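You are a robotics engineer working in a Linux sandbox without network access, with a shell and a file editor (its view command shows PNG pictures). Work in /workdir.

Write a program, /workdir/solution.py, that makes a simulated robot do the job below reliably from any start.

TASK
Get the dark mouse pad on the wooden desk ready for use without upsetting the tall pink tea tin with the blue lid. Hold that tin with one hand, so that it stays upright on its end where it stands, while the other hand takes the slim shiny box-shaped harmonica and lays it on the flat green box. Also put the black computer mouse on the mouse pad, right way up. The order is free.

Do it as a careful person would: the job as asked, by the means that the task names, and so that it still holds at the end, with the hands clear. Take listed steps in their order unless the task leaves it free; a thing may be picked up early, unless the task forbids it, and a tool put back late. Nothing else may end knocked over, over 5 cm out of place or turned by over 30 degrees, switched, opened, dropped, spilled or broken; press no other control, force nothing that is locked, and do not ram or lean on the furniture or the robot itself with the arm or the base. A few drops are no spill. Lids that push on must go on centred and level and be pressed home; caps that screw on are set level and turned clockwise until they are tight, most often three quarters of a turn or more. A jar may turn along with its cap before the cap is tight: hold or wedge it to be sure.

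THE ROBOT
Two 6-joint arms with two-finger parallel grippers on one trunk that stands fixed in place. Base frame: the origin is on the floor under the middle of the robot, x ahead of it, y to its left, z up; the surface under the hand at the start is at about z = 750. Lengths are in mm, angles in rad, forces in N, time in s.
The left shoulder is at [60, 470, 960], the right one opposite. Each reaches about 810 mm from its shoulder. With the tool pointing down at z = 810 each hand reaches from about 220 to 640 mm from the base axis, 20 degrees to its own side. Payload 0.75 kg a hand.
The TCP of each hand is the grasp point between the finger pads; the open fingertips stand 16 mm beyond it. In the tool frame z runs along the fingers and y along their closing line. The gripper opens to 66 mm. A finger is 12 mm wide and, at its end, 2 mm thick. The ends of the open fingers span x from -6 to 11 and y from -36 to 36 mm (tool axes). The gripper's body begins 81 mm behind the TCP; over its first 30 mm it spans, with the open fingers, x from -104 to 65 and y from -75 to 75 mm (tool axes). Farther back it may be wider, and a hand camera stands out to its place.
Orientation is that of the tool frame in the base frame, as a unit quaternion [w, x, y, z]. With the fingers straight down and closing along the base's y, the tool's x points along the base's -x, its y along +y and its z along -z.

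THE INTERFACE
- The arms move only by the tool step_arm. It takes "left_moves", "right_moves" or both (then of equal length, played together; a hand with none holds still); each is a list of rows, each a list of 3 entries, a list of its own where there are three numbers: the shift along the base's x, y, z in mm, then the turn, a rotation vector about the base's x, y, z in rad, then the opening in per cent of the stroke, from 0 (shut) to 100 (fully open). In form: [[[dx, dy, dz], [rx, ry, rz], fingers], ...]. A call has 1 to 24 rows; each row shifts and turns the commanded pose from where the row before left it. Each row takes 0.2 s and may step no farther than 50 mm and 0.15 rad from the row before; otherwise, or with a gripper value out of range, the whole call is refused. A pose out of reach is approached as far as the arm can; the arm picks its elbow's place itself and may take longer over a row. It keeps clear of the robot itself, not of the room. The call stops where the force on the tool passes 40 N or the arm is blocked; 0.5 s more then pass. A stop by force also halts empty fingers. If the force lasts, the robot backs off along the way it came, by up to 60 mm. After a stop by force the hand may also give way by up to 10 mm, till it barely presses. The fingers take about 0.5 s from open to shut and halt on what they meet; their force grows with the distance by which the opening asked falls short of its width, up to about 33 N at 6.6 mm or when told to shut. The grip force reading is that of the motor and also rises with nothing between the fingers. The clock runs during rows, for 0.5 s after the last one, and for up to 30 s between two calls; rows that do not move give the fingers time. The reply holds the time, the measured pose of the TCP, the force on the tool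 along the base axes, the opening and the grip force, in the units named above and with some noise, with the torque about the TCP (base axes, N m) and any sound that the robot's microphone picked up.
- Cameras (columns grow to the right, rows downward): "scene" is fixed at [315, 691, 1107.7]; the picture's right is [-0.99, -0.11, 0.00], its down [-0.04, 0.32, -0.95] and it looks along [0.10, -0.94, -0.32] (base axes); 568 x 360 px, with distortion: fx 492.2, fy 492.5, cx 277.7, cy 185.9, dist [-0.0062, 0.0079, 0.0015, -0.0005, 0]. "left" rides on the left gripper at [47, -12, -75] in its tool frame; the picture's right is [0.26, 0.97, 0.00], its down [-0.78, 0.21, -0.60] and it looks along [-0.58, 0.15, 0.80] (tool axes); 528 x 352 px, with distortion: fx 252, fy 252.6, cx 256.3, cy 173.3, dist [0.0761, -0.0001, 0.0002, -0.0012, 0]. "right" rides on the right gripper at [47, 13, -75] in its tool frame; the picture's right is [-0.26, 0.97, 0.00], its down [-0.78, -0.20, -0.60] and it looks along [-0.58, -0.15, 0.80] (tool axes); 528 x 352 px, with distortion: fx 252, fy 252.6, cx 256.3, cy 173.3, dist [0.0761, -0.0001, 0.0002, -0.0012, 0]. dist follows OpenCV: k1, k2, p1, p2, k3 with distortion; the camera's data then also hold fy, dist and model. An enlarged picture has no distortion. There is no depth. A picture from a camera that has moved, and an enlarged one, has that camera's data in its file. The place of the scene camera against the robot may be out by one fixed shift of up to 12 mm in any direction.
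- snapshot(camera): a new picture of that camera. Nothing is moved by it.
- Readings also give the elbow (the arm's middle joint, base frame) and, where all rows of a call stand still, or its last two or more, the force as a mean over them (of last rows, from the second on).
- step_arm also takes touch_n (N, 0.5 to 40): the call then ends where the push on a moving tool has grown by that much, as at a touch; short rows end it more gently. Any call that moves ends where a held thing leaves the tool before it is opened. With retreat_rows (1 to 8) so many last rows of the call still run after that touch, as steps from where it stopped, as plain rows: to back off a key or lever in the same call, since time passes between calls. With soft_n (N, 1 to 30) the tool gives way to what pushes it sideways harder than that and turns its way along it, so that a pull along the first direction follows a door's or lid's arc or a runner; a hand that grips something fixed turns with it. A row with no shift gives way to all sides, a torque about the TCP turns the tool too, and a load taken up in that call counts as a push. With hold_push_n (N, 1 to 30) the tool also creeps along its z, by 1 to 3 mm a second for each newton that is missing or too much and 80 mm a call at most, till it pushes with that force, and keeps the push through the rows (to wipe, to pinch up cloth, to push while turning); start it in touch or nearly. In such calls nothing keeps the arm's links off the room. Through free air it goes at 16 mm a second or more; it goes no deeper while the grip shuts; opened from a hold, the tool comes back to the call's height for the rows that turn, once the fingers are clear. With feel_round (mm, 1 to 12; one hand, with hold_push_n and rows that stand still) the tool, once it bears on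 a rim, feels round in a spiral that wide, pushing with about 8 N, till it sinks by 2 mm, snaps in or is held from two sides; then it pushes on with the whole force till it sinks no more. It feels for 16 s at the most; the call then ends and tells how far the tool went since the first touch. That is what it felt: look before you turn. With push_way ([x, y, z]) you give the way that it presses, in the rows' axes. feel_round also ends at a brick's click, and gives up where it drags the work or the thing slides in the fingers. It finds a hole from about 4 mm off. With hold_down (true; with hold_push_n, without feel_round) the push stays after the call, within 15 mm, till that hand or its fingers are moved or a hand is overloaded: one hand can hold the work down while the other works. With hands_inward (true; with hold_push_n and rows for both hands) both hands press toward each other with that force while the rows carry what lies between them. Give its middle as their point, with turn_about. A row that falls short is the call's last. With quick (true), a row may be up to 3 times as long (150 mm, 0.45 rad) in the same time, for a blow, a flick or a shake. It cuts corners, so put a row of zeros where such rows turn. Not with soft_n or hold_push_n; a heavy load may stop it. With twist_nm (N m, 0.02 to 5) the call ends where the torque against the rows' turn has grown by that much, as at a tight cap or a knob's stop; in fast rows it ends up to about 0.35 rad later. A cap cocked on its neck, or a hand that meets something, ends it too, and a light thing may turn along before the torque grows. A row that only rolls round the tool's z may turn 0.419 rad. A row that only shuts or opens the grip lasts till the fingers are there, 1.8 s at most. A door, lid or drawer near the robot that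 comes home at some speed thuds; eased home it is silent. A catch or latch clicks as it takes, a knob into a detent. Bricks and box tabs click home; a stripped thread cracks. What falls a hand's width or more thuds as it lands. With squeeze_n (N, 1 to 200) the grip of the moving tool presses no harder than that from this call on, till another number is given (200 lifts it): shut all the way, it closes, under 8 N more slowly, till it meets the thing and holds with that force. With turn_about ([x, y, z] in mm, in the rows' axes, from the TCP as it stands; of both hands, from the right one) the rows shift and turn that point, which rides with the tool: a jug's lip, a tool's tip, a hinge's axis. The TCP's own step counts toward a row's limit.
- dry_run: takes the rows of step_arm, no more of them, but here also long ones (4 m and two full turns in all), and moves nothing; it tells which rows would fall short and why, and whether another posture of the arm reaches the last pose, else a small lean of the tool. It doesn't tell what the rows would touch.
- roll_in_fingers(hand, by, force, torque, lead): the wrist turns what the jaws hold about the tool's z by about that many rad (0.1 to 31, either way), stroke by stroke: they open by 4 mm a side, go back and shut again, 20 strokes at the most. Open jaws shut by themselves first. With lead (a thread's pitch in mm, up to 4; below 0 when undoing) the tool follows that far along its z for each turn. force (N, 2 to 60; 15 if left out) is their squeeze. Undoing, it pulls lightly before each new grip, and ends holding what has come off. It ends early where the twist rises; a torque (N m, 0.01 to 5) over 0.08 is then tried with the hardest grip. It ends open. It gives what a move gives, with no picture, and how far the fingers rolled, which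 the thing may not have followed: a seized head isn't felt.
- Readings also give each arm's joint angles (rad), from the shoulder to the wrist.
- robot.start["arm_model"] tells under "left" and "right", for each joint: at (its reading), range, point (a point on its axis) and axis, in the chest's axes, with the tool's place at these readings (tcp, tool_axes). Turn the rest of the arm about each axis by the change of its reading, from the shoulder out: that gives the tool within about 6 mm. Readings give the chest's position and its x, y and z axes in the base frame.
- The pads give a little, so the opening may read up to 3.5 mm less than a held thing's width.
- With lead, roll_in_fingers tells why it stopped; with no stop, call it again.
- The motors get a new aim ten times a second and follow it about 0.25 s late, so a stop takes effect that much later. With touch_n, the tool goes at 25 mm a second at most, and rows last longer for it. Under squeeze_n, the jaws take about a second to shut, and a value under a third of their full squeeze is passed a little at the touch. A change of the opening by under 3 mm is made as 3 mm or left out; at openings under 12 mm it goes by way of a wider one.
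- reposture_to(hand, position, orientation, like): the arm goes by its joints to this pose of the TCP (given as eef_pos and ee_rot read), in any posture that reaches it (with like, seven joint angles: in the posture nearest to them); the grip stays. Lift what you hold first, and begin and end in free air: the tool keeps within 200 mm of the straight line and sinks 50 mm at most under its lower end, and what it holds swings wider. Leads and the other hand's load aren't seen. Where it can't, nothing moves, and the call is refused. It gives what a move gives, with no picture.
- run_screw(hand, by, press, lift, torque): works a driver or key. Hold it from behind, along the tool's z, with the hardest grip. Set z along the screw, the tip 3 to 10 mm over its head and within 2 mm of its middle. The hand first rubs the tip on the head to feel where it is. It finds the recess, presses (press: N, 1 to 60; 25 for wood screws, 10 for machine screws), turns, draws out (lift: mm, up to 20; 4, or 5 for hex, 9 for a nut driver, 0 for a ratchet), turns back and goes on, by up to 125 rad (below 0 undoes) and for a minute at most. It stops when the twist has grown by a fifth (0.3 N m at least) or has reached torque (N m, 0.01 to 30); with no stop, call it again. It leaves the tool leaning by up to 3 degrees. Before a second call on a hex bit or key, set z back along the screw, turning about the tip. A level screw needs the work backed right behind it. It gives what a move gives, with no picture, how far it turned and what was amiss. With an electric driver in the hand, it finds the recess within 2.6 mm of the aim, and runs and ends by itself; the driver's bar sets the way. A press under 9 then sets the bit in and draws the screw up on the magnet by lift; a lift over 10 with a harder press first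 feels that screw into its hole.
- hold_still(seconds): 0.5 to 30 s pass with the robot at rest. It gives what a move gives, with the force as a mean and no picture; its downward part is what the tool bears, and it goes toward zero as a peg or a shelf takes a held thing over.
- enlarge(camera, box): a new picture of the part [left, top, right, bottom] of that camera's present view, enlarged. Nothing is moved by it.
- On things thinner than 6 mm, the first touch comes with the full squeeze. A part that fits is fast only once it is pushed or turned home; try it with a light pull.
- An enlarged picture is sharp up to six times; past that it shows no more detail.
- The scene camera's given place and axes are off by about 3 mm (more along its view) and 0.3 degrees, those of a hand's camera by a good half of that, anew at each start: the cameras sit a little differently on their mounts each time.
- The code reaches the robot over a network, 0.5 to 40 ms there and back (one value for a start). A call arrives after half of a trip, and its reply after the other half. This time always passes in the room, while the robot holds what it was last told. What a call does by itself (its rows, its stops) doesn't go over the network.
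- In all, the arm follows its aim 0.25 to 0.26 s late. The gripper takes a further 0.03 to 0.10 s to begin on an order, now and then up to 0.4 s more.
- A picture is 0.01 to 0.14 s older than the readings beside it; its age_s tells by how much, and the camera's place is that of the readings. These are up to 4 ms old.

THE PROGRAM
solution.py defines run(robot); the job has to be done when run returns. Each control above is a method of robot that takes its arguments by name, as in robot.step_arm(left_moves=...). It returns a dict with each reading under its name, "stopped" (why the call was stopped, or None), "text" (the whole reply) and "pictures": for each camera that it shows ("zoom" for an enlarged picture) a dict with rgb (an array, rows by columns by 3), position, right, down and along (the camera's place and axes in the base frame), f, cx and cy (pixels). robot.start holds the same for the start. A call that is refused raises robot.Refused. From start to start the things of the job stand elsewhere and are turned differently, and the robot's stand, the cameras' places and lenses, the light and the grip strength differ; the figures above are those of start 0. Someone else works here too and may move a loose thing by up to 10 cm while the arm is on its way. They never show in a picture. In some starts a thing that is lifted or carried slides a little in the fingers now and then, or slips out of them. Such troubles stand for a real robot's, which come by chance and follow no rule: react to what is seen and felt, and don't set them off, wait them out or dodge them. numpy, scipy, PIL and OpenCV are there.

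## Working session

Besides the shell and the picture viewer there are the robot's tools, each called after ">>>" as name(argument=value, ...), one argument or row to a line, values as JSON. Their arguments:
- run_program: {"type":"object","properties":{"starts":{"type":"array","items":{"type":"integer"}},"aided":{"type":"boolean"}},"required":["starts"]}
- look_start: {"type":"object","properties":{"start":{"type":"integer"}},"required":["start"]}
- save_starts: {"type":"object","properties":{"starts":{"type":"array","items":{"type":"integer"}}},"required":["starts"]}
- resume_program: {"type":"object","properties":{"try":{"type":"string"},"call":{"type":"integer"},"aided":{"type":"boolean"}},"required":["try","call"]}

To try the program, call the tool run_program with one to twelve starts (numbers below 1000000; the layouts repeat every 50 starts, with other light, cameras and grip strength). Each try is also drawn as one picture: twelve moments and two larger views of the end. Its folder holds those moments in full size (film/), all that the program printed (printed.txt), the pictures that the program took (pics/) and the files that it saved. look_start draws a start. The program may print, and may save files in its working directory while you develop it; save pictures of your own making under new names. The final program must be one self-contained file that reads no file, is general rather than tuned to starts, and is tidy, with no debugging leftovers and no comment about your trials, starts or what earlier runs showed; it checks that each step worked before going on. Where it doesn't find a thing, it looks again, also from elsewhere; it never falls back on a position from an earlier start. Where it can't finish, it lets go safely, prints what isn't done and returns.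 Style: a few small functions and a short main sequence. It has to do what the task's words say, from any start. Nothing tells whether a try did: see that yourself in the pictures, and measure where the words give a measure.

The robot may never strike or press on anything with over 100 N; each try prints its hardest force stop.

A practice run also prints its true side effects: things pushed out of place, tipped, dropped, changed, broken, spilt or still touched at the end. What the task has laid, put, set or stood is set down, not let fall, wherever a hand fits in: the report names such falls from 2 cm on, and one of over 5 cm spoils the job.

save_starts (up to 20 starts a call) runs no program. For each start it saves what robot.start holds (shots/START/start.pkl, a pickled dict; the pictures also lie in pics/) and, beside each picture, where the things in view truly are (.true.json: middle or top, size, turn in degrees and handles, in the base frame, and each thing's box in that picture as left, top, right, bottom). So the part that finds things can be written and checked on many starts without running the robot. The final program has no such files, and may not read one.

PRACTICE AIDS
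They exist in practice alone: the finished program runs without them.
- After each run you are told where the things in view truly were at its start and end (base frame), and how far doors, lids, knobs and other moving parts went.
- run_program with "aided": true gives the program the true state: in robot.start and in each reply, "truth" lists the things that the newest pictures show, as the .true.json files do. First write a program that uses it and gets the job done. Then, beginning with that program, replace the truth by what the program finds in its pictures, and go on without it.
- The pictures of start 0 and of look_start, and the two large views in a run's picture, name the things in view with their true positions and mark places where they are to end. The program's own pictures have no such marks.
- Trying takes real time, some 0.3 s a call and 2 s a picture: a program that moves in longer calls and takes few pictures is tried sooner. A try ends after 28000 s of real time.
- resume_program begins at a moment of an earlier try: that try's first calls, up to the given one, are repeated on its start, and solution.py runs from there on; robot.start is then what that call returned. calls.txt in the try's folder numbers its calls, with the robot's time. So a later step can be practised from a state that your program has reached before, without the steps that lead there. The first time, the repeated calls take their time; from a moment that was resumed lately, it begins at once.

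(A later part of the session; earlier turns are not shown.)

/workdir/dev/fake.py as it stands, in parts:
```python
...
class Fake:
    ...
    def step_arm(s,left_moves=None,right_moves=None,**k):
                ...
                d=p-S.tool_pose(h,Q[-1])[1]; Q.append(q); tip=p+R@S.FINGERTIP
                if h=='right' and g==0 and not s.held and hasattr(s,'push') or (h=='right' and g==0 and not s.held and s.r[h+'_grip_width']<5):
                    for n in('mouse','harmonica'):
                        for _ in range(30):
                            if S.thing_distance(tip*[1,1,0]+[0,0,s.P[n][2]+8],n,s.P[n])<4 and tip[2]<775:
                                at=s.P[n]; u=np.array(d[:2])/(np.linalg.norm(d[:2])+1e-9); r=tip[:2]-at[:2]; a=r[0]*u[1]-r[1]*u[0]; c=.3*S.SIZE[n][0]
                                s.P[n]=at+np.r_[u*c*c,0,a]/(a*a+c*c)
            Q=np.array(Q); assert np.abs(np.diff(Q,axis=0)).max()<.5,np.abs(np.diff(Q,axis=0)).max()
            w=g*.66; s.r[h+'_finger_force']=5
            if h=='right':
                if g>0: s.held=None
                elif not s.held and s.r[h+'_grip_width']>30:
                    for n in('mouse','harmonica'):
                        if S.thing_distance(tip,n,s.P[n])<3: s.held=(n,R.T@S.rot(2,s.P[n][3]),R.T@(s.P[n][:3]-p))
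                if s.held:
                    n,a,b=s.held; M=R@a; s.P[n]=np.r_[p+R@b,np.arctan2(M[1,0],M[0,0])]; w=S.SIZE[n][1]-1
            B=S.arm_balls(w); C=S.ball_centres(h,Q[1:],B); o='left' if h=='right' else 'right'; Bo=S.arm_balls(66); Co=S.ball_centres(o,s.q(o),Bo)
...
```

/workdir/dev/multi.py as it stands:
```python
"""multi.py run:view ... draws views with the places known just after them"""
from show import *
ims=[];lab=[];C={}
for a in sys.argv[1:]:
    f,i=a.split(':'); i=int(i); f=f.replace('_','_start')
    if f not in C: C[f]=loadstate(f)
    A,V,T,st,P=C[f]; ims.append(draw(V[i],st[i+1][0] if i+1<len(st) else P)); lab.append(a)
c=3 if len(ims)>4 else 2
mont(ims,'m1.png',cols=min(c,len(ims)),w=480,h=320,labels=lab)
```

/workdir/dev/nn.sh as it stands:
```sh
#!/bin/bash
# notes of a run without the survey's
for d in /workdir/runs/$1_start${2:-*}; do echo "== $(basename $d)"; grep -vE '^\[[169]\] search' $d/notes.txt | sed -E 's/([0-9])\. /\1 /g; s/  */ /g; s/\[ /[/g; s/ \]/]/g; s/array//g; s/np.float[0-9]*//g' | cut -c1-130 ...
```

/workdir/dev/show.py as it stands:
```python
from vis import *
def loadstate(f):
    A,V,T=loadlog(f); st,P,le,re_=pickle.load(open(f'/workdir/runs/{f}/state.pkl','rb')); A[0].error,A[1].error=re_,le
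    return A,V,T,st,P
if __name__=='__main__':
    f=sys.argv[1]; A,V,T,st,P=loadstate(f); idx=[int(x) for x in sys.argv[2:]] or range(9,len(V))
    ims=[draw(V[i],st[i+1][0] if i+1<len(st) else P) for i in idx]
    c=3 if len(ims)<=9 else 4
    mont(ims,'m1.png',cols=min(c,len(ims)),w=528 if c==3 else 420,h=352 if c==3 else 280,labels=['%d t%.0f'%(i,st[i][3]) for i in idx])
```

```bash
cd /workdir/dev; sed -i "s/w=g\*.66; s.r\[h+'_finger_force'\]=5/w=max(g*.66,54*(h=='left')); s.r[h+'_finger_force']=5/" fake.py; export OMP_NUM_THREADS=1 OPENBLAS_NUM_THREADS=1; python fake.py 11 1; cat /tmp/fake1/notes.txt | tail -22 | cut -c1-120
```

```text
11  38s rows 1163 views 21 [-1, 53, 24] | ti 2.6 gr 3.8 ca 2.3 gr 205.5 sh 20.1 gr 0.3 ca 0.4 | har 7 mouse [-37. -60.] 
 1  40s rows 917 views 19 [9, 52, 29] | ti 3.0 gr 0.6 ca 0.3 gr 72.6 sh 1.4 gr 0.2 ca 1.2 | har 2 mouse [-49. -90.] 
[10] grasp harmonica 0.00 [-0.48  0.07 -0.14  0.03  2.15] 0.63
[11] close harmonica [ 0.2  0.1  0.  -0. ] 0.87
[11] down [ 0.03  2.82 -6.58] [-0.1 -0.6 -0.5]
[11] closed 27 5
[11] carry [ 0.3   0.06 -0.11 -4.66  0.69  0.   -0.04  0.  ] 0.25
[12] close box [0.51 0.62 0.   0.  ] 0.96
[12] set [-2.21 -2.53 -6.9   0.    0.02] [-0.1 -0.6 -0.5] 27
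[13] close box [-0.38 -0.58  0.    0.  ] 1.00
[14] close harmonica [ 2.77  3.37  0.   -0.02] 0.99
[14] tin after [481.02 151.33 863.59] [ 0.3 -0.3  0.6] 54 5
[14] grasp mouse 0.06 [  0.99  -0.21   0.02   0.02 -12.48] 72.56
[14] shove (-42, -38, array([-0.42,  0.44,  3.29,  8.03])) 1.38
[15] close mouse [ 0.47  0.21  0.   -0.  ] 0.96
[16] close mouse [0.62 3.19 0.   0.15] 0.99
[16] grasp mouse 0.05 [ -0.95  -0.25   0.     0.01 -12.86] 0.17
[17] close mouse [0.15 0.21 0.   0.  ] 0.99
[17] down [ 0.85 -1.85 -4.05] [-0.1 -0.6 -0.5]
[17] closed 62 5
[17] carry [-0.66 -0.89  1.63 -2.52  1.93  0.24  0.15 -0.1 ] 1.18
[17] set [-1.06 -1.36 -5.17 -0.   -0.  ] [-0.1 -0.6 -0.5] 62
[18] close pad [-0.03  0.57  0.    0.  ] 0.87
[19] close mouse [-2.83  0.72  0.   -0.  ] 0.99
```

>>> run_program(
  starts=[1,7,11,18,20,27,29,34],
  aided=true,
)

```text
start 1: the program ran to its end; ended at 323 s after 121 calls; force stops 0; side effects: none; picture: runs/022_start1/film.png
truly, at the start (base frame, mm): tea tin middle [482.0, 124.0, 809.0], turned 108.0 degrees; harmonica middle [448.0, 1.0, 763.0], turned 143.0 degrees; green string box middle [349.0, -170.0, 755.0], turned 2.0 degrees; wireless mouse middle [480.0, -158.0, 769.0], turned 167.0 degrees; foam windscreen middle [294.0, 292.0, 981.0], turned 136.0 degrees; microphone middle [287.0, 287.0, 949.0], turned to -0.0 degrees (shut -25.0, open 25.0); lid middle [482.0, 124.0, 860.0], turned 108.0 degrees; computer glass door middle [492.0, -257.0, 958.0], turned to 0.0 degrees (shut 0.0, open 42.0); microphone plug middle [269.0, 273.0, 866.0], turned -90.0 degrees; microphone cable middle [295.0, 296.0, 868.0]; toy robot middle [363.0, -281.0, 820.0], turned -140.0 degrees; green string box flap middle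 [349.0, -171.0, 761.0], turned to -0.0 degrees (shut 0.0, open 150.0); boom head middle [339.0, 347.0, 903.0], turned to -0.0 degrees (shut -45.0, open 12.0); second mouse button middle [458.0, -184.0, 773.0], slid to -0.0 (shut 0.0, open 1.0); scroll wheel middle [473.0, -189.0, 772.0], turned to 0.0 degrees (shut 0.0, open 360.0); main mouse button middle [489.0, -191.0, 774.0], slid to -0.0 (shut 0.0, open 1.0)
truly, at the end (base frame, mm): tea tin middle [485.0, 117.0, 809.0], turned 107.0 degrees; harmonica middle [354.0, -171.0, 772.0], turned 139.0 degrees; green string box middle [349.0, -170.0, 755.0], turned 2.0 degrees; wireless mouse middle [471.0, 4.0, 772.0], turned -54.0 degrees; mouse pad top [506.0, 88.0, 753.0], turned -90.0 degrees; foam windscreen middle [294.0, 292.0, 981.0], turned 136.0 degrees; microphone middle [287.0, 287.0, 949.0], turned to -0.0 degrees (shut -25.0, open 25.0); boom upper arm middle [468.0, 480.0, 965.0], turned to 0.0 degrees (shut -12.0, open 45.0); boom head middle [339.0, 347.0, 903.0], turned to -0.0 degrees (shut -45.0, open 12.0); furry clip microphone middle [517.0, 530.0, 1009.0], turned -90.0 degrees; boom upper link middle [483.0, 496.0, 945.0], turned to 0.0 degrees (shut -12.0, open 45.0); upper case fan middle [405.0, -460.0, 986.0], turned to 0.0 degrees (shut 0.0, open 360.0); microphone cable middle [295.0, 296.0, 868.0]; microphone plug middle [269.0, 273.0, 866.0], turned -90.0 degrees; toy robot middle [363.0, -281.0, 820.0], turned -140.0 degrees; lower case fan middle [405.0, -460.0, 864.0], turned to 0.0 degrees (shut 0.0, open 360.0)
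truly, parts that move: microphone turns from -25 (shut) to 25 (open) degrees: -0 at the start, -0 to -0 on the way, -0 at the end; computer glass door turns from 0 (shut) to 42 (open) degrees: 0 at the start, 0 to 0 on the way, 0 at the end; green string box flap turns from 0 (shut) to 150 (open) degrees: -0 at the start, -0 to -0 on the way, -0 at the end; boom head turns from -45 (shut) to 12 (open) degrees: -0 at the start, -0 to -0 on the way, -0 at the end; second mouse button slides from 0 (shut) to 1 (open) mm: -0 at the start, -0 to -0 on the way, -0 at the end; scroll wheel turns from 0 (shut) to 360 (open) degrees: 0 at the start, 0 to 0 on the way, 0 at the end; main mouse button slides from 0 (shut) to 1 (open) mm: -0 at the start, -0 to -0 on the way, -0 at the end; forward arrow key slides from 0 (shut) to 4 (open) mm: -0 at the start, -0 to -0 on the way, -0 at the end

start 7: the program ran to its end; ended at 375 s after 133 calls; force stops 0; side effects: none; picture: runs/022_start7/film.png
truly, at the start (base frame, mm): tea tin middle [520.0, 188.0, 809.0], turned -107.0 degrees; harmonica middle [544.0, 92.0, 763.0], turned -2.0 degrees; green string box middle [358.0, -186.0, 755.0], turned -89.0 degrees; wireless mouse middle [514.0, -162.0, 769.0], turned -66.0 degrees; mouse pad top [505.0, 91.0, 753.0], turned -90.0 degrees; foam windscreen middle [294.0, 292.0, 981.0], turned 136.0 degrees; microphone middle [287.0, 287.0, 949.0], turned to -0.0 degrees (shut -25.0, open 25.0); microphone mute button middle [257.0, 275.0, 925.0], slid to -0.0 (shut 0.0, open 2.0); computer glass door middle [493.0, -257.0, 958.0], turned to -0.0 degrees (shut 0.0, open 42.0); microphone plug middle [269.0, 273.0, 866.0], turned -90.0 degrees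; toy robot middle [363.0, -281.0, 820.0], turned -140.0 degrees; green string box flap middle [357.0, -186.0, 761.0], turned to -0.0 degrees (shut 0.0, open 150.0); boom head middle [339.0, 347.0, 903.0], turned to -0.0 degrees (shut -45.0, open 12.0); lid middle [520.0, 188.0, 860.0], turned -107.0 degrees; mouse back button middle [501.0, -136.0, 769.0], slid to -0.0 (shut 0.0, open 1.0); mouse forward button middle [515.0, -129.0, 769.0], slid to -0.0 (shut 0.0, open 1.0)
truly, at the end (base frame, mm): tea tin middle [519.0, 181.0, 809.0], turned -106.0 degrees; harmonica middle [371.0, -192.0, 772.0], turned -44.0 degrees; green string box middle [359.0, -186.0, 755.0], turned -89.0 degrees; wireless mouse middle [484.0, 54.0, 772.0], turned -66.0 degrees; foam windscreen middle [294.0, 292.0, 981.0], turned 136.0 degrees; boom upper arm middle [468.0, 480.0, 965.0], turned to 0.0 degrees (shut -12.0, open 45.0); microphone middle [287.0, 287.0, 949.0], turned to -0.0 degrees (shut -25.0, open 25.0); boom head middle [339.0, 347.0, 903.0], turned to -0.0 degrees (shut -45.0, open 12.0); boom upper link middle [483.0, 496.0, 945.0], turned to 0.0 degrees (shut -12.0, open 45.0); upper case fan middle [405.0, -459.0, 986.0], turned to 0.0 degrees (shut 0.0, open 360.0); microphone cable middle [295.0, 296.0, 868.0]; toy robot middle [363.0, -281.0, 820.0], turned -140.0 degrees; microphone plug middle [269.0, 273.0, 866.0], turned -90.0 degrees; computer glass door middle [493.0, -257.0, 958.0], turned to -0.0 degrees (shut 0.0, open 42.0); lower case fan middle [405.0, -459.0, 864.0], turned to 0.0 degrees (shut 0.0, open 360.0); glass-sided computer middle [499.0, -390.0, 941.0], turned -90.0 degrees
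truly, parts that move: microphone turns from -25 (shut) to 25 (open) degrees: -0 at the start, -0 to -0 on the way, -0 at the end; microphone mute button slides from 0 (shut) to 2 (open) mm: -0 at the start, -0 to -0 on the way, -0 at the end; computer glass door turns from 0 (shut) to 42 (open) degrees: -0 at the start, -0 to -0 on the way, -0 at the end; green string box flap turns from 0 (shut) to 150 (open) degrees: -0 at the start, -0 to -0 on the way, -0 at the end; boom head turns from -45 (shut) to 12 (open) degrees: -0 at the start, -0 to -0 on the way, -0 at the end; mouse back button slides from 0 (shut) to 1 (open) mm: -0 at the start, -0 to -0 on the way, -0 at the end; mouse forward button slides from 0 (shut) to 1 (open) mm: -0 at the start, -0 to -0 on the way, -0 at the end; forward arrow key slides from 0 (shut) to 4 (open) mm: -0 at the start, -0 to -0 on the way, -0 at the end

start 11: the program ran to its end; ended at 1006 s after 318 calls; force stops 3, the hardest at 43 N; side effects: none; picture: runs/022_start11/film.png
truly, at the start (base frame, mm): tea tin middle [489.0, 169.0, 809.0], turned -37.0 degrees; harmonica middle [544.0, 80.0, 763.0], turned -170.0 degrees; green string box middle [317.0, -184.0, 755.0], turned -178.0 degrees; wireless mouse middle [556.0, -145.0, 769.0], turned 4.0 degrees; mouse pad top [505.0, 91.0, 753.0], turned -90.0 degrees; computer glass door middle [492.0, -257.0, 958.0], turned to 0.0 degrees (shut 0.0, open 42.0); foam windscreen middle [294.0, 292.0, 981.0], turned 136.0 degrees; microphone middle [287.0, 287.0, 949.0], turned to -0.0 degrees (shut -25.0, open 25.0); toy robot middle [363.0, -281.0, 820.0], turned -140.0 degrees; microphone plug middle [269.0, 273.0, 866.0], turned -90.0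 degrees; lid middle [489.0, 169.0, 860.0], turned -37.0 degrees; microphone cable middle [295.0, 296.0, 868.0]; green string box flap middle [317.0, -183.0, 761.0], turned to -0.0 degrees (shut 0.0, open 150.0); boom head middle [339.0, 347.0, 903.0], turned to -0.0 degrees (shut -45.0, open 12.0); mouse forward button middle [526.0, -132.0, 769.0], slid to -0.0 (shut 0.0, open 1.0); mouse back button middle [527.0, -148.0, 769.0], slid to -0.0 (shut 0.0, open 1.0)
truly, at the end (base frame, mm): tea tin middle [496.0, 186.0, 809.0], turned -33.0 degrees; harmonica middle [554.0, 103.0, 763.0], turned -167.0 degrees; green string box middle [317.0, -184.0, 755.0], turned -178.0 degrees; wireless mouse middle [455.0, 9.0, 772.0], turned -25.0 degrees; mouse pad top [515.0, 112.0, 753.0], turned -86.0 degrees; foam windscreen middle [294.0, 292.0, 981.0], turned 136.0 degrees; boom upper arm middle [468.0, 480.0, 965.0], turned to 0.0 degrees (shut -12.0, open 45.0); boom head middle [339.0, 347.0, 903.0], turned to -0.0 degrees (shut -45.0, open 12.0); microphone middle [287.0, 287.0, 949.0], turned to -0.0 degrees (shut -25.0, open 25.0); boom upper link middle [483.0, 496.0, 945.0], turned to 0.0 degrees (shut -12.0, open 45.0); upper case fan middle [405.0, -460.0, 986.0], turned to 0.0 degrees (shut 0.0, open 360.0); microphone cable middle [295.0, 296.0, 868.0]; microphone plug middle [269.0, 273.0, 866.0], turned -90.0 degrees; toy robot middle [363.0, -281.0, 820.0], turned -140.0 degrees; lower case fan middle [405.0, -460.0, 864.0], turned to 0.0 degrees (shut 0.0, open 360.0); computer glass door middle [492.0, -257.0, 958.0], turned to 0.0 degrees (shut 0.0, open 42.0)
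truly, parts that move: computer glass door turns from 0 (shut) to 42 (open) degrees: 0 at the start, 0 to 0 on the way, 0 at the end; microphone turns from -25 (shut) to 25 (open) degrees: -0 at the start, -0 to -0 on the way, -0 at the end; green string box flap turns from 0 (shut) to 150 (open) degrees: -0 at the start, -0 to -0 on the way, -0 at the end; boom head turns from -45 (shut) to 12 (open) degrees: -0 at the start, -0 to -0 on the way, -0 at the end; mouse forward button slides from 0 (shut) to 1 (open) mm: -0 at the start, -0 to -0 on the way, -0 at the end; mouse back button slides from 0 (shut) to 1 (open) mm: -0 at the start, -0 to 0.2 on the way, -0 at the end; forward arrow key slides from 0 (shut) to 4 (open) mm: -0 at the start, -0 to -0 on the way, -0 at the end; end key slides from 0 (shut) to 4 (open) mm: -0 at the start, -0 to -0 on the way, -0 at the end
Not done: the harmonica could not be brought onto the box

start 18: the program ran to its end; ended at 373 s after 135 calls; force stops 0; side effects: none; picture: runs/022_start18/film.png
truly, at the start (base frame, mm): tea tin middle [451.0, 249.0, 809.0], turned -19.0 degrees; harmonica middle [501.0, 126.0, 763.0], turned -113.0 degrees; green string box middle [350.0, -50.0, 755.0], turned -90.0 degrees; wireless mouse middle [516.0, -44.0, 769.0], turned -32.0 degrees; mouse pad top [505.0, 191.0, 753.0], turned -90.0 degrees; foam windscreen middle [294.0, 392.0, 981.0], turned 136.0 degrees; microphone middle [287.0, 387.0, 949.0], turned to -0.0 degrees (shut -25.0, open 25.0); microphone mute button middle [257.0, 375.0, 925.0], slid to -0.0 (shut 0.0, open 2.0); lid middle [451.0, 249.0, 860.0], turned -19.0 degrees; microphone plug middle [269.0, 373.0, 866.0], turned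 -90.0 degrees; computer glass door middle [492.0, -157.0, 958.0], turned to 0.0 degrees (shut 0.0, open 42.0); toy robot middle [363.0, -181.0, 820.0], turned -140.0 degrees; microphone cable middle [295.0, 396.0, 868.0]; boom head middle [339.0, 447.0, 903.0], turned to -0.0 degrees (shut -45.0, open 12.0); green string box flap middle [349.0, -50.0, 761.0], turned to -0.0 degrees (shut 0.0, open 150.0); upper case fan middle [405.0, -360.0, 986.0], turned to 0.0 degrees (shut 0.0, open 360.0)
truly, at the end (base frame, mm): tea tin middle [453.0, 251.0, 809.0], turned -16.0 degrees; harmonica middle [361.0, -62.0, 772.0], turned 137.0 degrees; green string box middle [350.0, -50.0, 755.0], turned -90.0 degrees; wireless mouse middle [442.0, 94.0, 772.0], turned -39.0 degrees; mouse pad top [509.0, 199.0, 753.0], turned -88.0 degrees; foam windscreen middle [294.0, 392.0, 981.0], turned 136.0 degrees; microphone middle [287.0, 387.0, 949.0], turned to -0.0 degrees (shut -25.0, open 25.0); boom head middle [339.0, 447.0, 903.0], turned to -0.0 degrees (shut -45.0, open 12.0); microphone cable middle [295.0, 396.0, 868.0]; microphone plug middle [269.0, 373.0, 866.0], turned -90.0 degrees; boom upper arm middle [468.0, 580.0, 965.0], turned to 0.0 degrees (shut -12.0, open 45.0); boom upper link middle [483.0, 596.0, 945.0], turned to 0.0 degrees (shut -12.0, open 45.0); furry clip microphone middle [517.0, 630.0, 1009.0], turned -90.0 degrees; lower case fan middle [405.0, -360.0, 864.0], turned to 0.0 degrees (shut 0.0, open 360.0); toy robot middle [363.0, -181.0, 820.0], turned -140.0 degrees; glass-sided computer middle [499.0, -290.0, 941.0], turned -90.0 degrees
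truly, parts that move: microphone turns from -25 (shut) to 25 (open) degrees: -0 at the start, -0 to -0 on the way, -0 at the end; microphone mute button slides from 0 (shut) to 2 (open) mm: -0 at the start, -0 to -0 on the way, -0 at the end; computer glass door turns from 0 (shut) to 42 (open) degrees: 0 at the start, 0 to 0 on the way, 0 at the end; boom head turns from -45 (shut) to 12 (open) degrees: -0 at the start, -0 to -0 on the way, -0 at the end; green string box flap turns from 0 (shut) to 150 (open) degrees: -0 at the start, -0 to -0 on the way, -0 at the end; upper case fan turns from 0 (shut) to 360 (open) degrees: 0 at the start, 0 to 0 on the way, 0 at the end; forward arrow key slides from 0 (shut) to 4 (open) mm: -0 at the start, -0 to -0 on the way, -0 at the end; boom upper arm turns from -12 (shut) to 45 (open) degrees: 0 at the start, 0 to 0 on the way, 0 at the end
Not done: the harmonica is not to be seen

start 20: the program ran to its end; ended at 693 s after 209 calls; force stops 0; side effects: none; picture: runs/022_start20/film.png
truly, at the start (base frame, mm): tea tin middle [561.0, 175.0, 809.0], turned 63.0 degrees; harmonica middle [569.0, 28.0, 763.0], turned 130.0 degrees; green string box middle [391.0, -159.0, 755.0], turned -144.0 degrees; wireless mouse middle [622.0, -150.0, 769.0], turned 177.0 degrees; mouse pad top [555.0, 91.0, 753.0], turned -90.0 degrees; foam windscreen middle [344.0, 292.0, 981.0], turned 136.0 degrees; microphone middle [337.0, 287.0, 949.0], turned to -0.0 degrees (shut -25.0, open 25.0); microphone mute button middle [307.0, 275.0, 925.0], slid to -0.0 (shut 0.0, open 2.0); microphone plug middle [319.0, 273.0, 866.0], turned -90.0 degrees; microphone cable middle [345.0, 296.0, 868.0];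 computer glass door middle [542.0, -257.0, 958.0], turned to 0.0 degrees (shut 0.0, open 42.0); toy robot middle [413.0, -281.0, 820.0], turned -140.0 degrees; boom head middle [389.0, 347.0, 903.0], turned to -0.0 degrees (shut -45.0, open 12.0); green string box flap middle [390.0, -158.0, 761.0], turned to -0.0 degrees (shut 0.0, open 150.0); lid middle [561.0, 175.0, 860.0], turned 63.0 degrees; upper case fan middle [455.0, -460.0, 986.0], turned to 0.0 degrees (shut 0.0, open 360.0)
truly, at the end (base frame, mm): tea tin middle [560.0, 166.0, 809.0], turned 63.0 degrees; harmonica middle [394.0, -161.0, 772.0], turned -86.0 degrees; green string box middle [391.0, -160.0, 755.0], turned -144.0 degrees; wireless mouse middle [523.0, 32.0, 772.0], turned -67.0 degrees; mouse pad top [557.0, 89.0, 753.0], turned -90.0 degrees; foam windscreen middle [344.0, 292.0, 981.0], turned 136.0 degrees; microphone middle [337.0, 287.0, 949.0], turned to -0.0 degrees (shut -25.0, open 25.0); boom head middle [389.0, 347.0, 903.0], turned to -0.0 degrees (shut -45.0, open 12.0); boom upper arm middle [518.0, 480.0, 965.0], turned to 0.0 degrees (shut -12.0, open 45.0); microphone cable middle [345.0, 296.0, 868.0]; upper case fan middle [455.0, -460.0, 986.0], turned to 0.0 degrees (shut 0.0, open 360.0); boom upper link middle [533.0, 496.0, 945.0], turned to 0.0 degrees (shut -12.0, open 45.0); microphone plug middle [319.0, 273.0, 866.0], turned -90.0 degrees; toy robot middle [413.0, -281.0, 820.0], turned -140.0 degrees; lower case fan middle [455.0, -460.0, 864.0], turned to 0.0 degrees (shut 0.0, open 360.0); computer glass door middle [542.0, -257.0, 958.0], turned to 0.0 degrees (shut 0.0, open 42.0)
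truly, parts that move: microphone turns from -25 (shut) to 25 (open) degrees: -0 at the start, -0 to -0 on the way, -0 at the end; microphone mute button slides from 0 (shut) to 2 (open) mm: -0 at the start, -0 to -0 on the way, -0 at the end; computer glass door turns from 0 (shut) to 42 (open) degrees: 0 at the start, 0 to 0 on the way, 0 at the end; boom head turns from -45 (shut) to 12 (open) degrees: -0 at the start, -0 to -0 on the way, -0 at the end; green string box flap turns from 0 (shut) to 150 (open) degrees: -0 at the start, -0 to -0 on the way, -0 at the end; upper case fan turns from 0 (shut) to 360 (open) degrees: 0 at the start, 0 to 0 on the way, 0 at the end; forward arrow key slides from 0 (shut) to 4 (open) mm: -0 at the start, -0 to -0 on the way, -0 at the end; boom upper arm turns from -12 (shut) to 45 (open) degrees: 0 at the start, 0 to 0 on the way, 0 at the end

start 27: the program ran to its end; ended at 424 s after 136 calls; force stops 5, the hardest at 44 N; side effects: tea tin was pushed out of place; picture: runs/022_start27/film.png
truly, at the start (base frame, mm): tea tin middle [424.0, 47.0, 809.0], turned -27.0 degrees; harmonica middle [560.0, 56.0, 763.0], turned -4.0 degrees; green string box middle [338.0, -143.0, 755.0], turned -83.0 degrees; wireless mouse middle [517.0, -125.0, 769.0], turned -77.0 degrees; mouse pad top [505.0, 91.0, 753.0], turned -90.0 degrees; lid middle [424.0, 47.0, 860.0], turned -27.0 degrees; microphone middle [287.0, 287.0, 949.0], turned to -0.0 degrees (shut -25.0, open 25.0); foam windscreen middle [294.0, 292.0, 981.0], turned 136.0 degrees; computer glass door middle [492.0, -257.0, 958.0], turned to 0.0 degrees (shut 0.0, open 42.0); microphone plug middle [269.0, 273.0, 866.0], turned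 -90.0 degrees; microphone cable middle [295.0, 296.0, 868.0]; mouse pad middle [505.0, 91.0, 751.0], turned -89.0 degrees; forward arrow key middle [484.0, 268.0, 778.0], slid to -0.0 (shut 0.0, open 4.0); toy robot middle [363.0, -281.0, 820.0], turned -140.0 degrees; end key middle [503.0, 267.0, 780.0], slid to -0.0 (shut 0.0, open 4.0); page down key middle [522.0, 266.0, 782.0], slid to -0.0 (shut 0.0, open 4.0)
truly, at the end (base frame, mm): tea tin middle [452.0, 59.0, 809.0], turned 10.0 degrees; harmonica middle [564.0, 56.0, 763.0], turned -3.0 degrees; green string box middle [338.0, -143.0, 755.0], turned -83.0 degrees; wireless mouse middle [579.0, -8.0, 772.0], turned -64.0 degrees; mouse pad top [509.0, 91.0, 753.0], turned -90.0 degrees; foam windscreen middle [294.0, 292.0, 981.0], turned 136.0 degrees; microphone middle [287.0, 287.0, 949.0], turned to -0.0 degrees (shut -25.0, open 25.0); boom head middle [339.0, 347.0, 903.0], turned to -0.0 degrees (shut -45.0, open 12.0); boom upper arm middle [468.0, 480.0, 965.0], turned to 0.0 degrees (shut -12.0, open 45.0); furry clip microphone middle [517.0, 530.0, 1009.0], turned -90.0 degrees; boom upper link middle [483.0, 496.0, 945.0], turned to 0.0 degrees (shut -12.0, open 45.0); microphone cable middle [295.0, 296.0, 868.0]; toy robot middle [363.0, -281.0, 820.0], turned -140.0 degrees; microphone plug middle [269.0, 273.0, 866.0], turned -90.0 degrees; computer glass door middle [492.0, -257.0, 958.0], turned to 0.0 degrees (shut 0.0, open 42.0); lower case fan middle [405.0, -460.0, 864.0], turned to 0.0 degrees (shut 0.0, open 360.0)
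truly, parts that move: microphone turns from -25 (shut) to 25 (open) degrees: -0 at the start, -0 to -0 on the way, -0 at the end; computer glass door turns from 0 (shut) to 42 (open) degrees: 0 at the start, 0 to 0 on the way, 0 at the end; forward arrow key slides from 0 (shut) to 4 (open) mm: -0 at the start, -0 to -0 on the way, -0 at the end; end key slides from 0 (shut) to 4 (open) mm: -0 at the start, -0 to -0 on the way, -0 at the end; page down key slides from 0 (shut) to 4 (open) mm: -0 at the start, -0 to -0 on the way, -0 at the end; down arrow key slides from 0 (shut) to 4 (open) mm: -0 at the start, -0 to -0 on the way, -0 at the end; up arrow key slides from 0 (shut) to 4 (open) mm: -0 at the start, -0 to -0 on the way, -0 at the end; boom upper arm turns from -12 (shut) to 45 (open) degrees: 0 at the start, 0 to 0 on the way, 0 at the end
Not done: the harmonica lies where the hand cannot take it

start 29: the program ran to its end; ended at 527 s after 158 calls; force stops 12, the hardest at 40 N; side effects: none; picture: runs/022_start29/film.png
truly, at the start (base frame, mm): tea tin middle [404.0, 51.0, 809.0], turned 99.0 degrees; harmonica middle [547.0, 60.0, 763.0], turned 124.0 degrees; green string box middle [359.0, -161.0, 755.0], turned 114.0 degrees; wireless mouse middle [534.0, -177.0, 769.0], turned -89.0 degrees; mouse pad top [505.0, 91.0, 753.0], turned -90.0 degrees; lid middle [404.0, 51.0, 860.0], turned 99.0 degrees; foam windscreen middle [294.0, 292.0, 981.0], turned 136.0 degrees; microphone middle [287.0, 287.0, 949.0], turned to -0.0 degrees (shut -25.0, open 25.0); microphone plug middle [269.0, 273.0, 866.0], turned -90.0 degrees; computer glass door middle [492.0, -257.0, 958.0], turned to 0.0 degrees (shut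 0.0, open 42.0); microphone cable middle [295.0, 296.0, 868.0]; boom head middle [339.0, 347.0, 903.0], turned to -0.0 degrees (shut -45.0, open 12.0); toy robot middle [363.0, -281.0, 820.0], turned -140.0 degrees; mouse pad middle [505.0, 91.0, 751.0], turned -89.0 degrees; forward arrow key middle [484.0, 267.0, 778.0], slid to -0.0 (shut 0.0, open 4.0); green string box flap middle [360.0, -161.0, 761.0], turned to -0.0 degrees (shut 0.0, open 150.0)
truly, at the end (base frame, mm): tea tin middle [445.0, 46.0, 809.0], turned 106.0 degrees; harmonica middle [558.0, 60.0, 763.0], turned 125.0 degrees; green string box middle [359.0, -161.0, 755.0], turned 114.0 degrees; wireless mouse middle [500.0, -10.0, 772.0], turned -36.0 degrees; mouse pad top [515.0, 90.0, 753.0], turned -89.0 degrees; foam windscreen middle [294.0, 292.0, 981.0], turned 136.0 degrees; microphone middle [287.0, 287.0, 949.0], turned to -0.0 degrees (shut -25.0, open 25.0); boom head middle [339.0, 347.0, 903.0], turned to -0.0 degrees (shut -45.0, open 12.0); boom upper arm middle [468.0, 480.0, 965.0], turned to 0.0 degrees (shut -12.0, open 45.0); furry clip microphone middle [517.0, 530.0, 1009.0], turned -90.0 degrees; boom upper link middle [483.0, 496.0, 945.0], turned to 0.0 degrees (shut -12.0, open 45.0); upper case fan middle [405.0, -460.0, 986.0], turned to 0.0 degrees (shut 0.0, open 360.0); microphone cable middle [295.0, 296.0, 868.0]; microphone plug middle [269.0, 273.0, 866.0], turned -90.0 degrees; toy robot middle [363.0, -281.0, 820.0], turned -140.0 degrees; lower case fan middle [405.0, -460.0, 864.0], turned to 0.0 degrees (shut 0.0, open 360.0)
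truly, parts that move: microphone turns from -25 (shut) to 25 (open) degrees: -0 at the start, -0 to -0 on the way, -0 at the end; computer glass door turns from 0 (shut) to 42 (open) degrees: 0 at the start, 0 to 0 on the way, 0 at the end; boom head turns from -45 (shut) to 12 (open) degrees: -0 at the start, -0 to -0 on the way, -0 at the end; forward arrow key slides from 0 (shut) to 4 (open) mm: -0 at the start, -0 to -0 on the way, -0 at the end; green string box flap turns from 0 (shut) to 150 (open) degrees: -0 at the start, -0 to -0 on the way, -0 at the end; end key slides from 0 (shut) to 4 (open) mm: -0 at the start, -0 to -0 on the way, -0 at the end; down arrow key slides from 0 (shut) to 4 (open) mm: -0 at the start, -0 to -0 on the way, -0 at the end; boom upper arm turns from -12 (shut) to 45 (open) degrees: 0 at the start, 0 to 0 on the way, 0 at the end
Not done: the harmonica lies where the hand cannot take it

start 34: the program ran to its end; ended at 549 s after 183 calls; force stops 0; side effects: none; picture: runs/022_start34/film.png
truly, at the start (base frame, mm): tea tin middle [569.0, 217.0, 809.0], turned -109.0 degrees; harmonica middle [446.0, 116.0, 763.0], turned 24.0 degrees; green string box middle [391.0, -112.0, 755.0], turned 145.0 degrees; wireless mouse middle [565.0, -114.0, 769.0], turned 172.0 degrees; mouse pad top [505.0, 141.0, 753.0], turned -90.0 degrees; computer glass door middle [492.0, -207.0, 958.0], turned to 0.0 degrees (shut 0.0, open 42.0); toy robot middle [363.0, -231.0, 820.0], turned -140.0 degrees; foam windscreen middle [294.0, 342.0, 981.0], turned 136.0 degrees; microphone middle [287.0, 337.0, 949.0], turned to -0.0 degrees (shut -25.0, open 25.0); green string box flap middle [391.0, -111.0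, 761.0], turned to -0.0 degrees (shut 0.0, open 150.0); microphone mute button middle [257.0, 325.0, 925.0], slid to -0.0 (shut 0.0, open 2.0); microphone plug middle [269.0, 323.0, 866.0], turned -90.0 degrees; microphone cable middle [295.0, 346.0, 868.0]; second mouse button middle [545.0, -142.0, 773.0], slid to -0.0 (shut 0.0, open 1.0); boom head middle [339.0, 397.0, 903.0], turned to -0.0 degrees (shut -45.0, open 12.0); scroll wheel middle [561.0, -146.0, 772.0], turned to 0.0 degrees (shut 0.0, open 360.0)
truly, at the end (base frame, mm): tea tin middle [576.0, 214.0, 809.0], turned -108.0 degrees; harmonica middle [393.0, -119.0, 772.0], turned -74.0 degrees; green string box middle [391.0, -112.0, 755.0], turned 145.0 degrees; wireless mouse middle [480.0, 82.0, 772.0], turned -70.0 degrees; mouse pad top [507.0, 141.0, 753.0], turned -90.0 degrees; foam windscreen middle [294.0, 342.0, 981.0], turned 136.0 degrees; microphone middle [287.0, 337.0, 949.0], turned to -0.0 degrees (shut -25.0, open 25.0); boom head middle [339.0, 397.0, 903.0], turned to -0.0 degrees (shut -45.0, open 12.0); boom upper arm middle [468.0, 530.0, 965.0], turned to 0.0 degrees (shut -12.0, open 45.0); upper case fan middle [405.0, -410.0, 986.0], turned to 0.0 degrees (shut 0.0, open 360.0); microphone cable middle [295.0, 346.0, 868.0]; microphone plug middle [269.0, 323.0, 866.0], turned -90.0 degrees; furry clip microphone middle [517.0, 580.0, 1009.0], turned -90.0 degrees; boom upper link middle [483.0, 546.0, 945.0], turned to 0.0 degrees (shut -12.0, open 45.0); lower case fan middle [405.0, -410.0, 864.0], turned to 0.0 degrees (shut 0.0, open 360.0); toy robot middle [363.0, -231.0, 820.0], turned -140.0 degrees
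truly, parts that move: computer glass door turns from 0 (shut) to 42 (open) degrees: 0 at the start, 0 to 0 on the way, 0 at the end; microphone turns from -25 (shut) to 25 (open) degrees: -0 at the start, -0 to -0 on the way, -0 at the end; green string box flap turns from 0 (shut) to 150 (open) degrees: -0 at the start, -0 to -0 on the way, -0 at the end; microphone mute button slides from 0 (shut) to 2 (open) mm: -0 at the start, -0 to -0 on the way, -0 at the end; second mouse button slides from 0 (shut) to 1 (open) mm: -0 at the start, -0 to -0 on the way, -0 at the end; boom head turns from -45 (shut) to 12 (open) degrees: -0 at the start, -0 to -0 on the way, -0 at the end; scroll wheel turns from 0 (shut) to 360 (open) degrees: 0 at the start, 0 to 0 on the way, 0 at the end; upper case fan turns from 0 (shut) to 360 (open) degrees: 0 at the start, 0 to 0 on the way, 0 at the end
```

```bash
cd /workdir/dev; bash nn.sh 022 11 | head -48; bash nn.sh 022 18 | head -40
```

```text
== 022_start11
[9] tin grip [3.74 0.62 -0.42 -0.83] 2.18
[10] close tin [2.06 -5.05 0 -0.06] 0.76
[10] pressed 1.82 [-0.46 -1.36 1.55] [-13 6.5 12.2] 55.0
[10] squeezed 53.4 12.3
[10] held [-0.7 -1.75 0.36] [-5.6 4.6 12.2] 53.4 6.6
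[10] grasp harmonica 0.00 [0.43 -0.84 0.26 0.32 -15.46] 5.71
[11] close harmonica [-12.94 -7.03 0 -0.04] 0.33
[12] close harmonica [3.3 -2.3 0 0.02] 0.33
[12] grasp harmonica 0.00 [0.35 -0.85 0.24 0.24 -18.34] 4.90
[13] close harmonica [-15.27 -5.14 0 -0.04] 0.33
[14] close harmonica [-0.88 0.41 0 0.05] 0.35
[14] grasp harmonica 0.00 [-0.73 -0.94 0.21 0.24 -15.39] 4.46
[15] close harmonica [-13.96 -2.89 0 -0.08] 0.51
[16] close harmonica [0.15 -0.39 0 -0.02] 0.38
[16] grasp harmonica 0.00 [-0.89 -0.93 0.19 0.28 -15.55] 4.60
[17] close harmonica [-12.68 -1.11 0 -0.07] 0.55
[18] close harmonica [-0.65 -0.03 0 -0.02] 0.39
[18] grasp harmonica 0.00 [0.76 -0.84 0.22 0.28 -18.84] 4.78
[19] close harmonica [-12.51 -6.01 0 -0.07] 0.32
[20] close harmonica [2.72 -0.15 0 -0.02] 0.34
[20] grasp harmonica 0.00 [0.51 -0.84 0.24 0.26 -19.97] 4.98
[21] close harmonica [16.26 8.97 0 -0.06] 0.23
[22] close harmonica [0.17 -0.17 0 -0] 0.33
[22] grasp harmonica 0.00 [-0.47 -0.91 0.23 0.25 -19.49] 4.96
[23] close harmonica [-14.95 -3.68 0 0] 0.47
[24] close harmonica [-3.75 0.72 0 0.03] 0.41
[24] grasp harmonica 0.00 [0.25 -0.84 0.24 0.24 -16.08] 4.64
[25] close harmonica [-12.06 -5.11 0 -0.08] 0.34
[26] close harmonica [0.99 -2.16 0 -0.04] 0.36
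[26] grasp harmonica 0.00 [-0.13 -0.9 0.2 0.28 -16.93] 4.71
[27] close harmonica [-12.2 0.15 0 -0.03] 0.53
[28] close harmonica [-0.95 1.72 0 0.03] 0.41
[28] grasp harmonica 0.00 [0.55 -0.84 0.21 0.28 -17.05] 4.62
[29] close harmonica [-12.63 -4.9 0 -0.08] 0.34
[30] close harmonica [3.17 0.24 0 -0.01] 0.33
[30] tin after [472.93 183.35 869.25] [0.3 -0.2 10.9] 53.1 5.7
[30] grasp mouse 0.07 [-0.18 0.28 -0.15 0.02 -12.33] 183.62
[30] shove (-18, 90, ([-0.25, 1.09, 4 , 22.8])) 12.02
[31] close mouse [-1.17 -0.82 0 0.04] 0.65
[31] STOP right 366.40 stopped in row 9 (right hand): the force on the tool passed its limit at 43 N (the readings are from [-6.2 
[32] close mouse [9.85 7.33 0 -0.03] 0.73
[34] search mouse [566.96 -133.79 750 1.64] 0.71 [0.0, 0.71, 0.55, 0.28, 0.43, 0.34]
[34] grasp mouse 0.08 [-0.81 0.22 -0.15 0.01 -12.34] 238.92
[34] shove (-18, 90, ([-0.21, 1.1 , -2.32, 22.8])) 18.86
[35] close mouse [-2.68 -0.21 0 0.14] 0.67
[35] STOP right 442.50 stopped in row 9 (right hand): the force on the tool passed its limit at 40 N (the readings are from [-3.8 
[36] close mouse [11.04 7.8 0 -0.14] 0.59
== 022_start18
[9] tin grip [2.57 0.62 -0 0.27] 0.00
[10] close tin [-0.57 0.36 0 0.02] 0.85
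[10] pressed 3.68 [-1.02 0.08 -0.19] [0.4 2.3 17.9] 54.9
[10] squeezed 53.4 12.4
[10] held [-0.91 0.12 -0.02] [-5 3.1 17.1] 53.4 7.0
[10] grasp harmonica 0.00 [-0.54 -0.79 -0.12 -0.19 -20.06] 2.99
[11] close harmonica [-0.28 -2.25 0 -0] 0.41
[11] down [-2.72 1.94 -3.05] [-9.6 -12.4 9.3]
[11] closed 28.2 32.8
[11] carry [0.19 -0 -1.77 2.26 7.13 0 0.18 0.03] 1.29
[12] close box [4.51 -6.6 0 -0.03] 0.51
[12] set [2.29 0 3.62 -0.01 0.01] [-1.3 -1.2 8.8] 27.6
[13] close box [-4.47 6.07 0 0.03] 0.86
[14] close harmonica [-10.74 6.9 0 0.09] 0.36
[16] search harmonica [370.2 -67.91 761 2.52] 0.25 [0.0, 0.25]
[18] search harmonica None 0 [0.0]
[20] search harmonica None 0 [0.0]
[20] tin after [461.69 266.52 865.08] [0.9 0.5 17.3] 53.4 7.2
[20] grasp mouse 0.48 [0.25 -0.26 -0.15 -0.02 -12.5] 347.13
[20] shove (-42, 70, ([-0.4 , 0.83, -4 , 22])) 5.00
[21] close mouse [0.07 1.11 0 0.04] 0.72
[22] close mouse [-14.98 13.92 0 -0.08] 0.46
[24] search mouse [482.73 4.93 750 0.19] 0.67 [0.0, 0.67, 0.56, 0.56, 0.64, 0.29, 0.28, 0.31, 0.37]
[24] grasp mouse 0.49 [-0.34 -0.48 -0 0.01 -12.55] 0.66
[25] close mouse [-0.1 -0.4 0 -0.04] 0.68
[25] down [0.67 -1.5 0.58] [-4.2 -3.5 12]
[25] closed 60.0 32.7
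[25] carry [-0.92 -0.97 0.7 -11.76 0.6 0 0.22 -0.06] 1.96
[25] set [-0.94 2.21 3.62 0.01 0] [-13.4 -22.5 7.5] 59.7
[26] close pad [3.36 8.37 0 0.04] 0.83
[27] close mouse [-1.41 -1.41 0 -0.02] 0.53
```

```bash
cd /workdir/dev; export OMP_NUM_THREADS=1 OPENBLAS_NUM_THREADS=1; python multi.py 022_11:9 022_11:10 022_11:11 022_11:14 022_11:30 022_18:11 022_18:13 022_18:14 022_18:15
```

```text
(no output)
```

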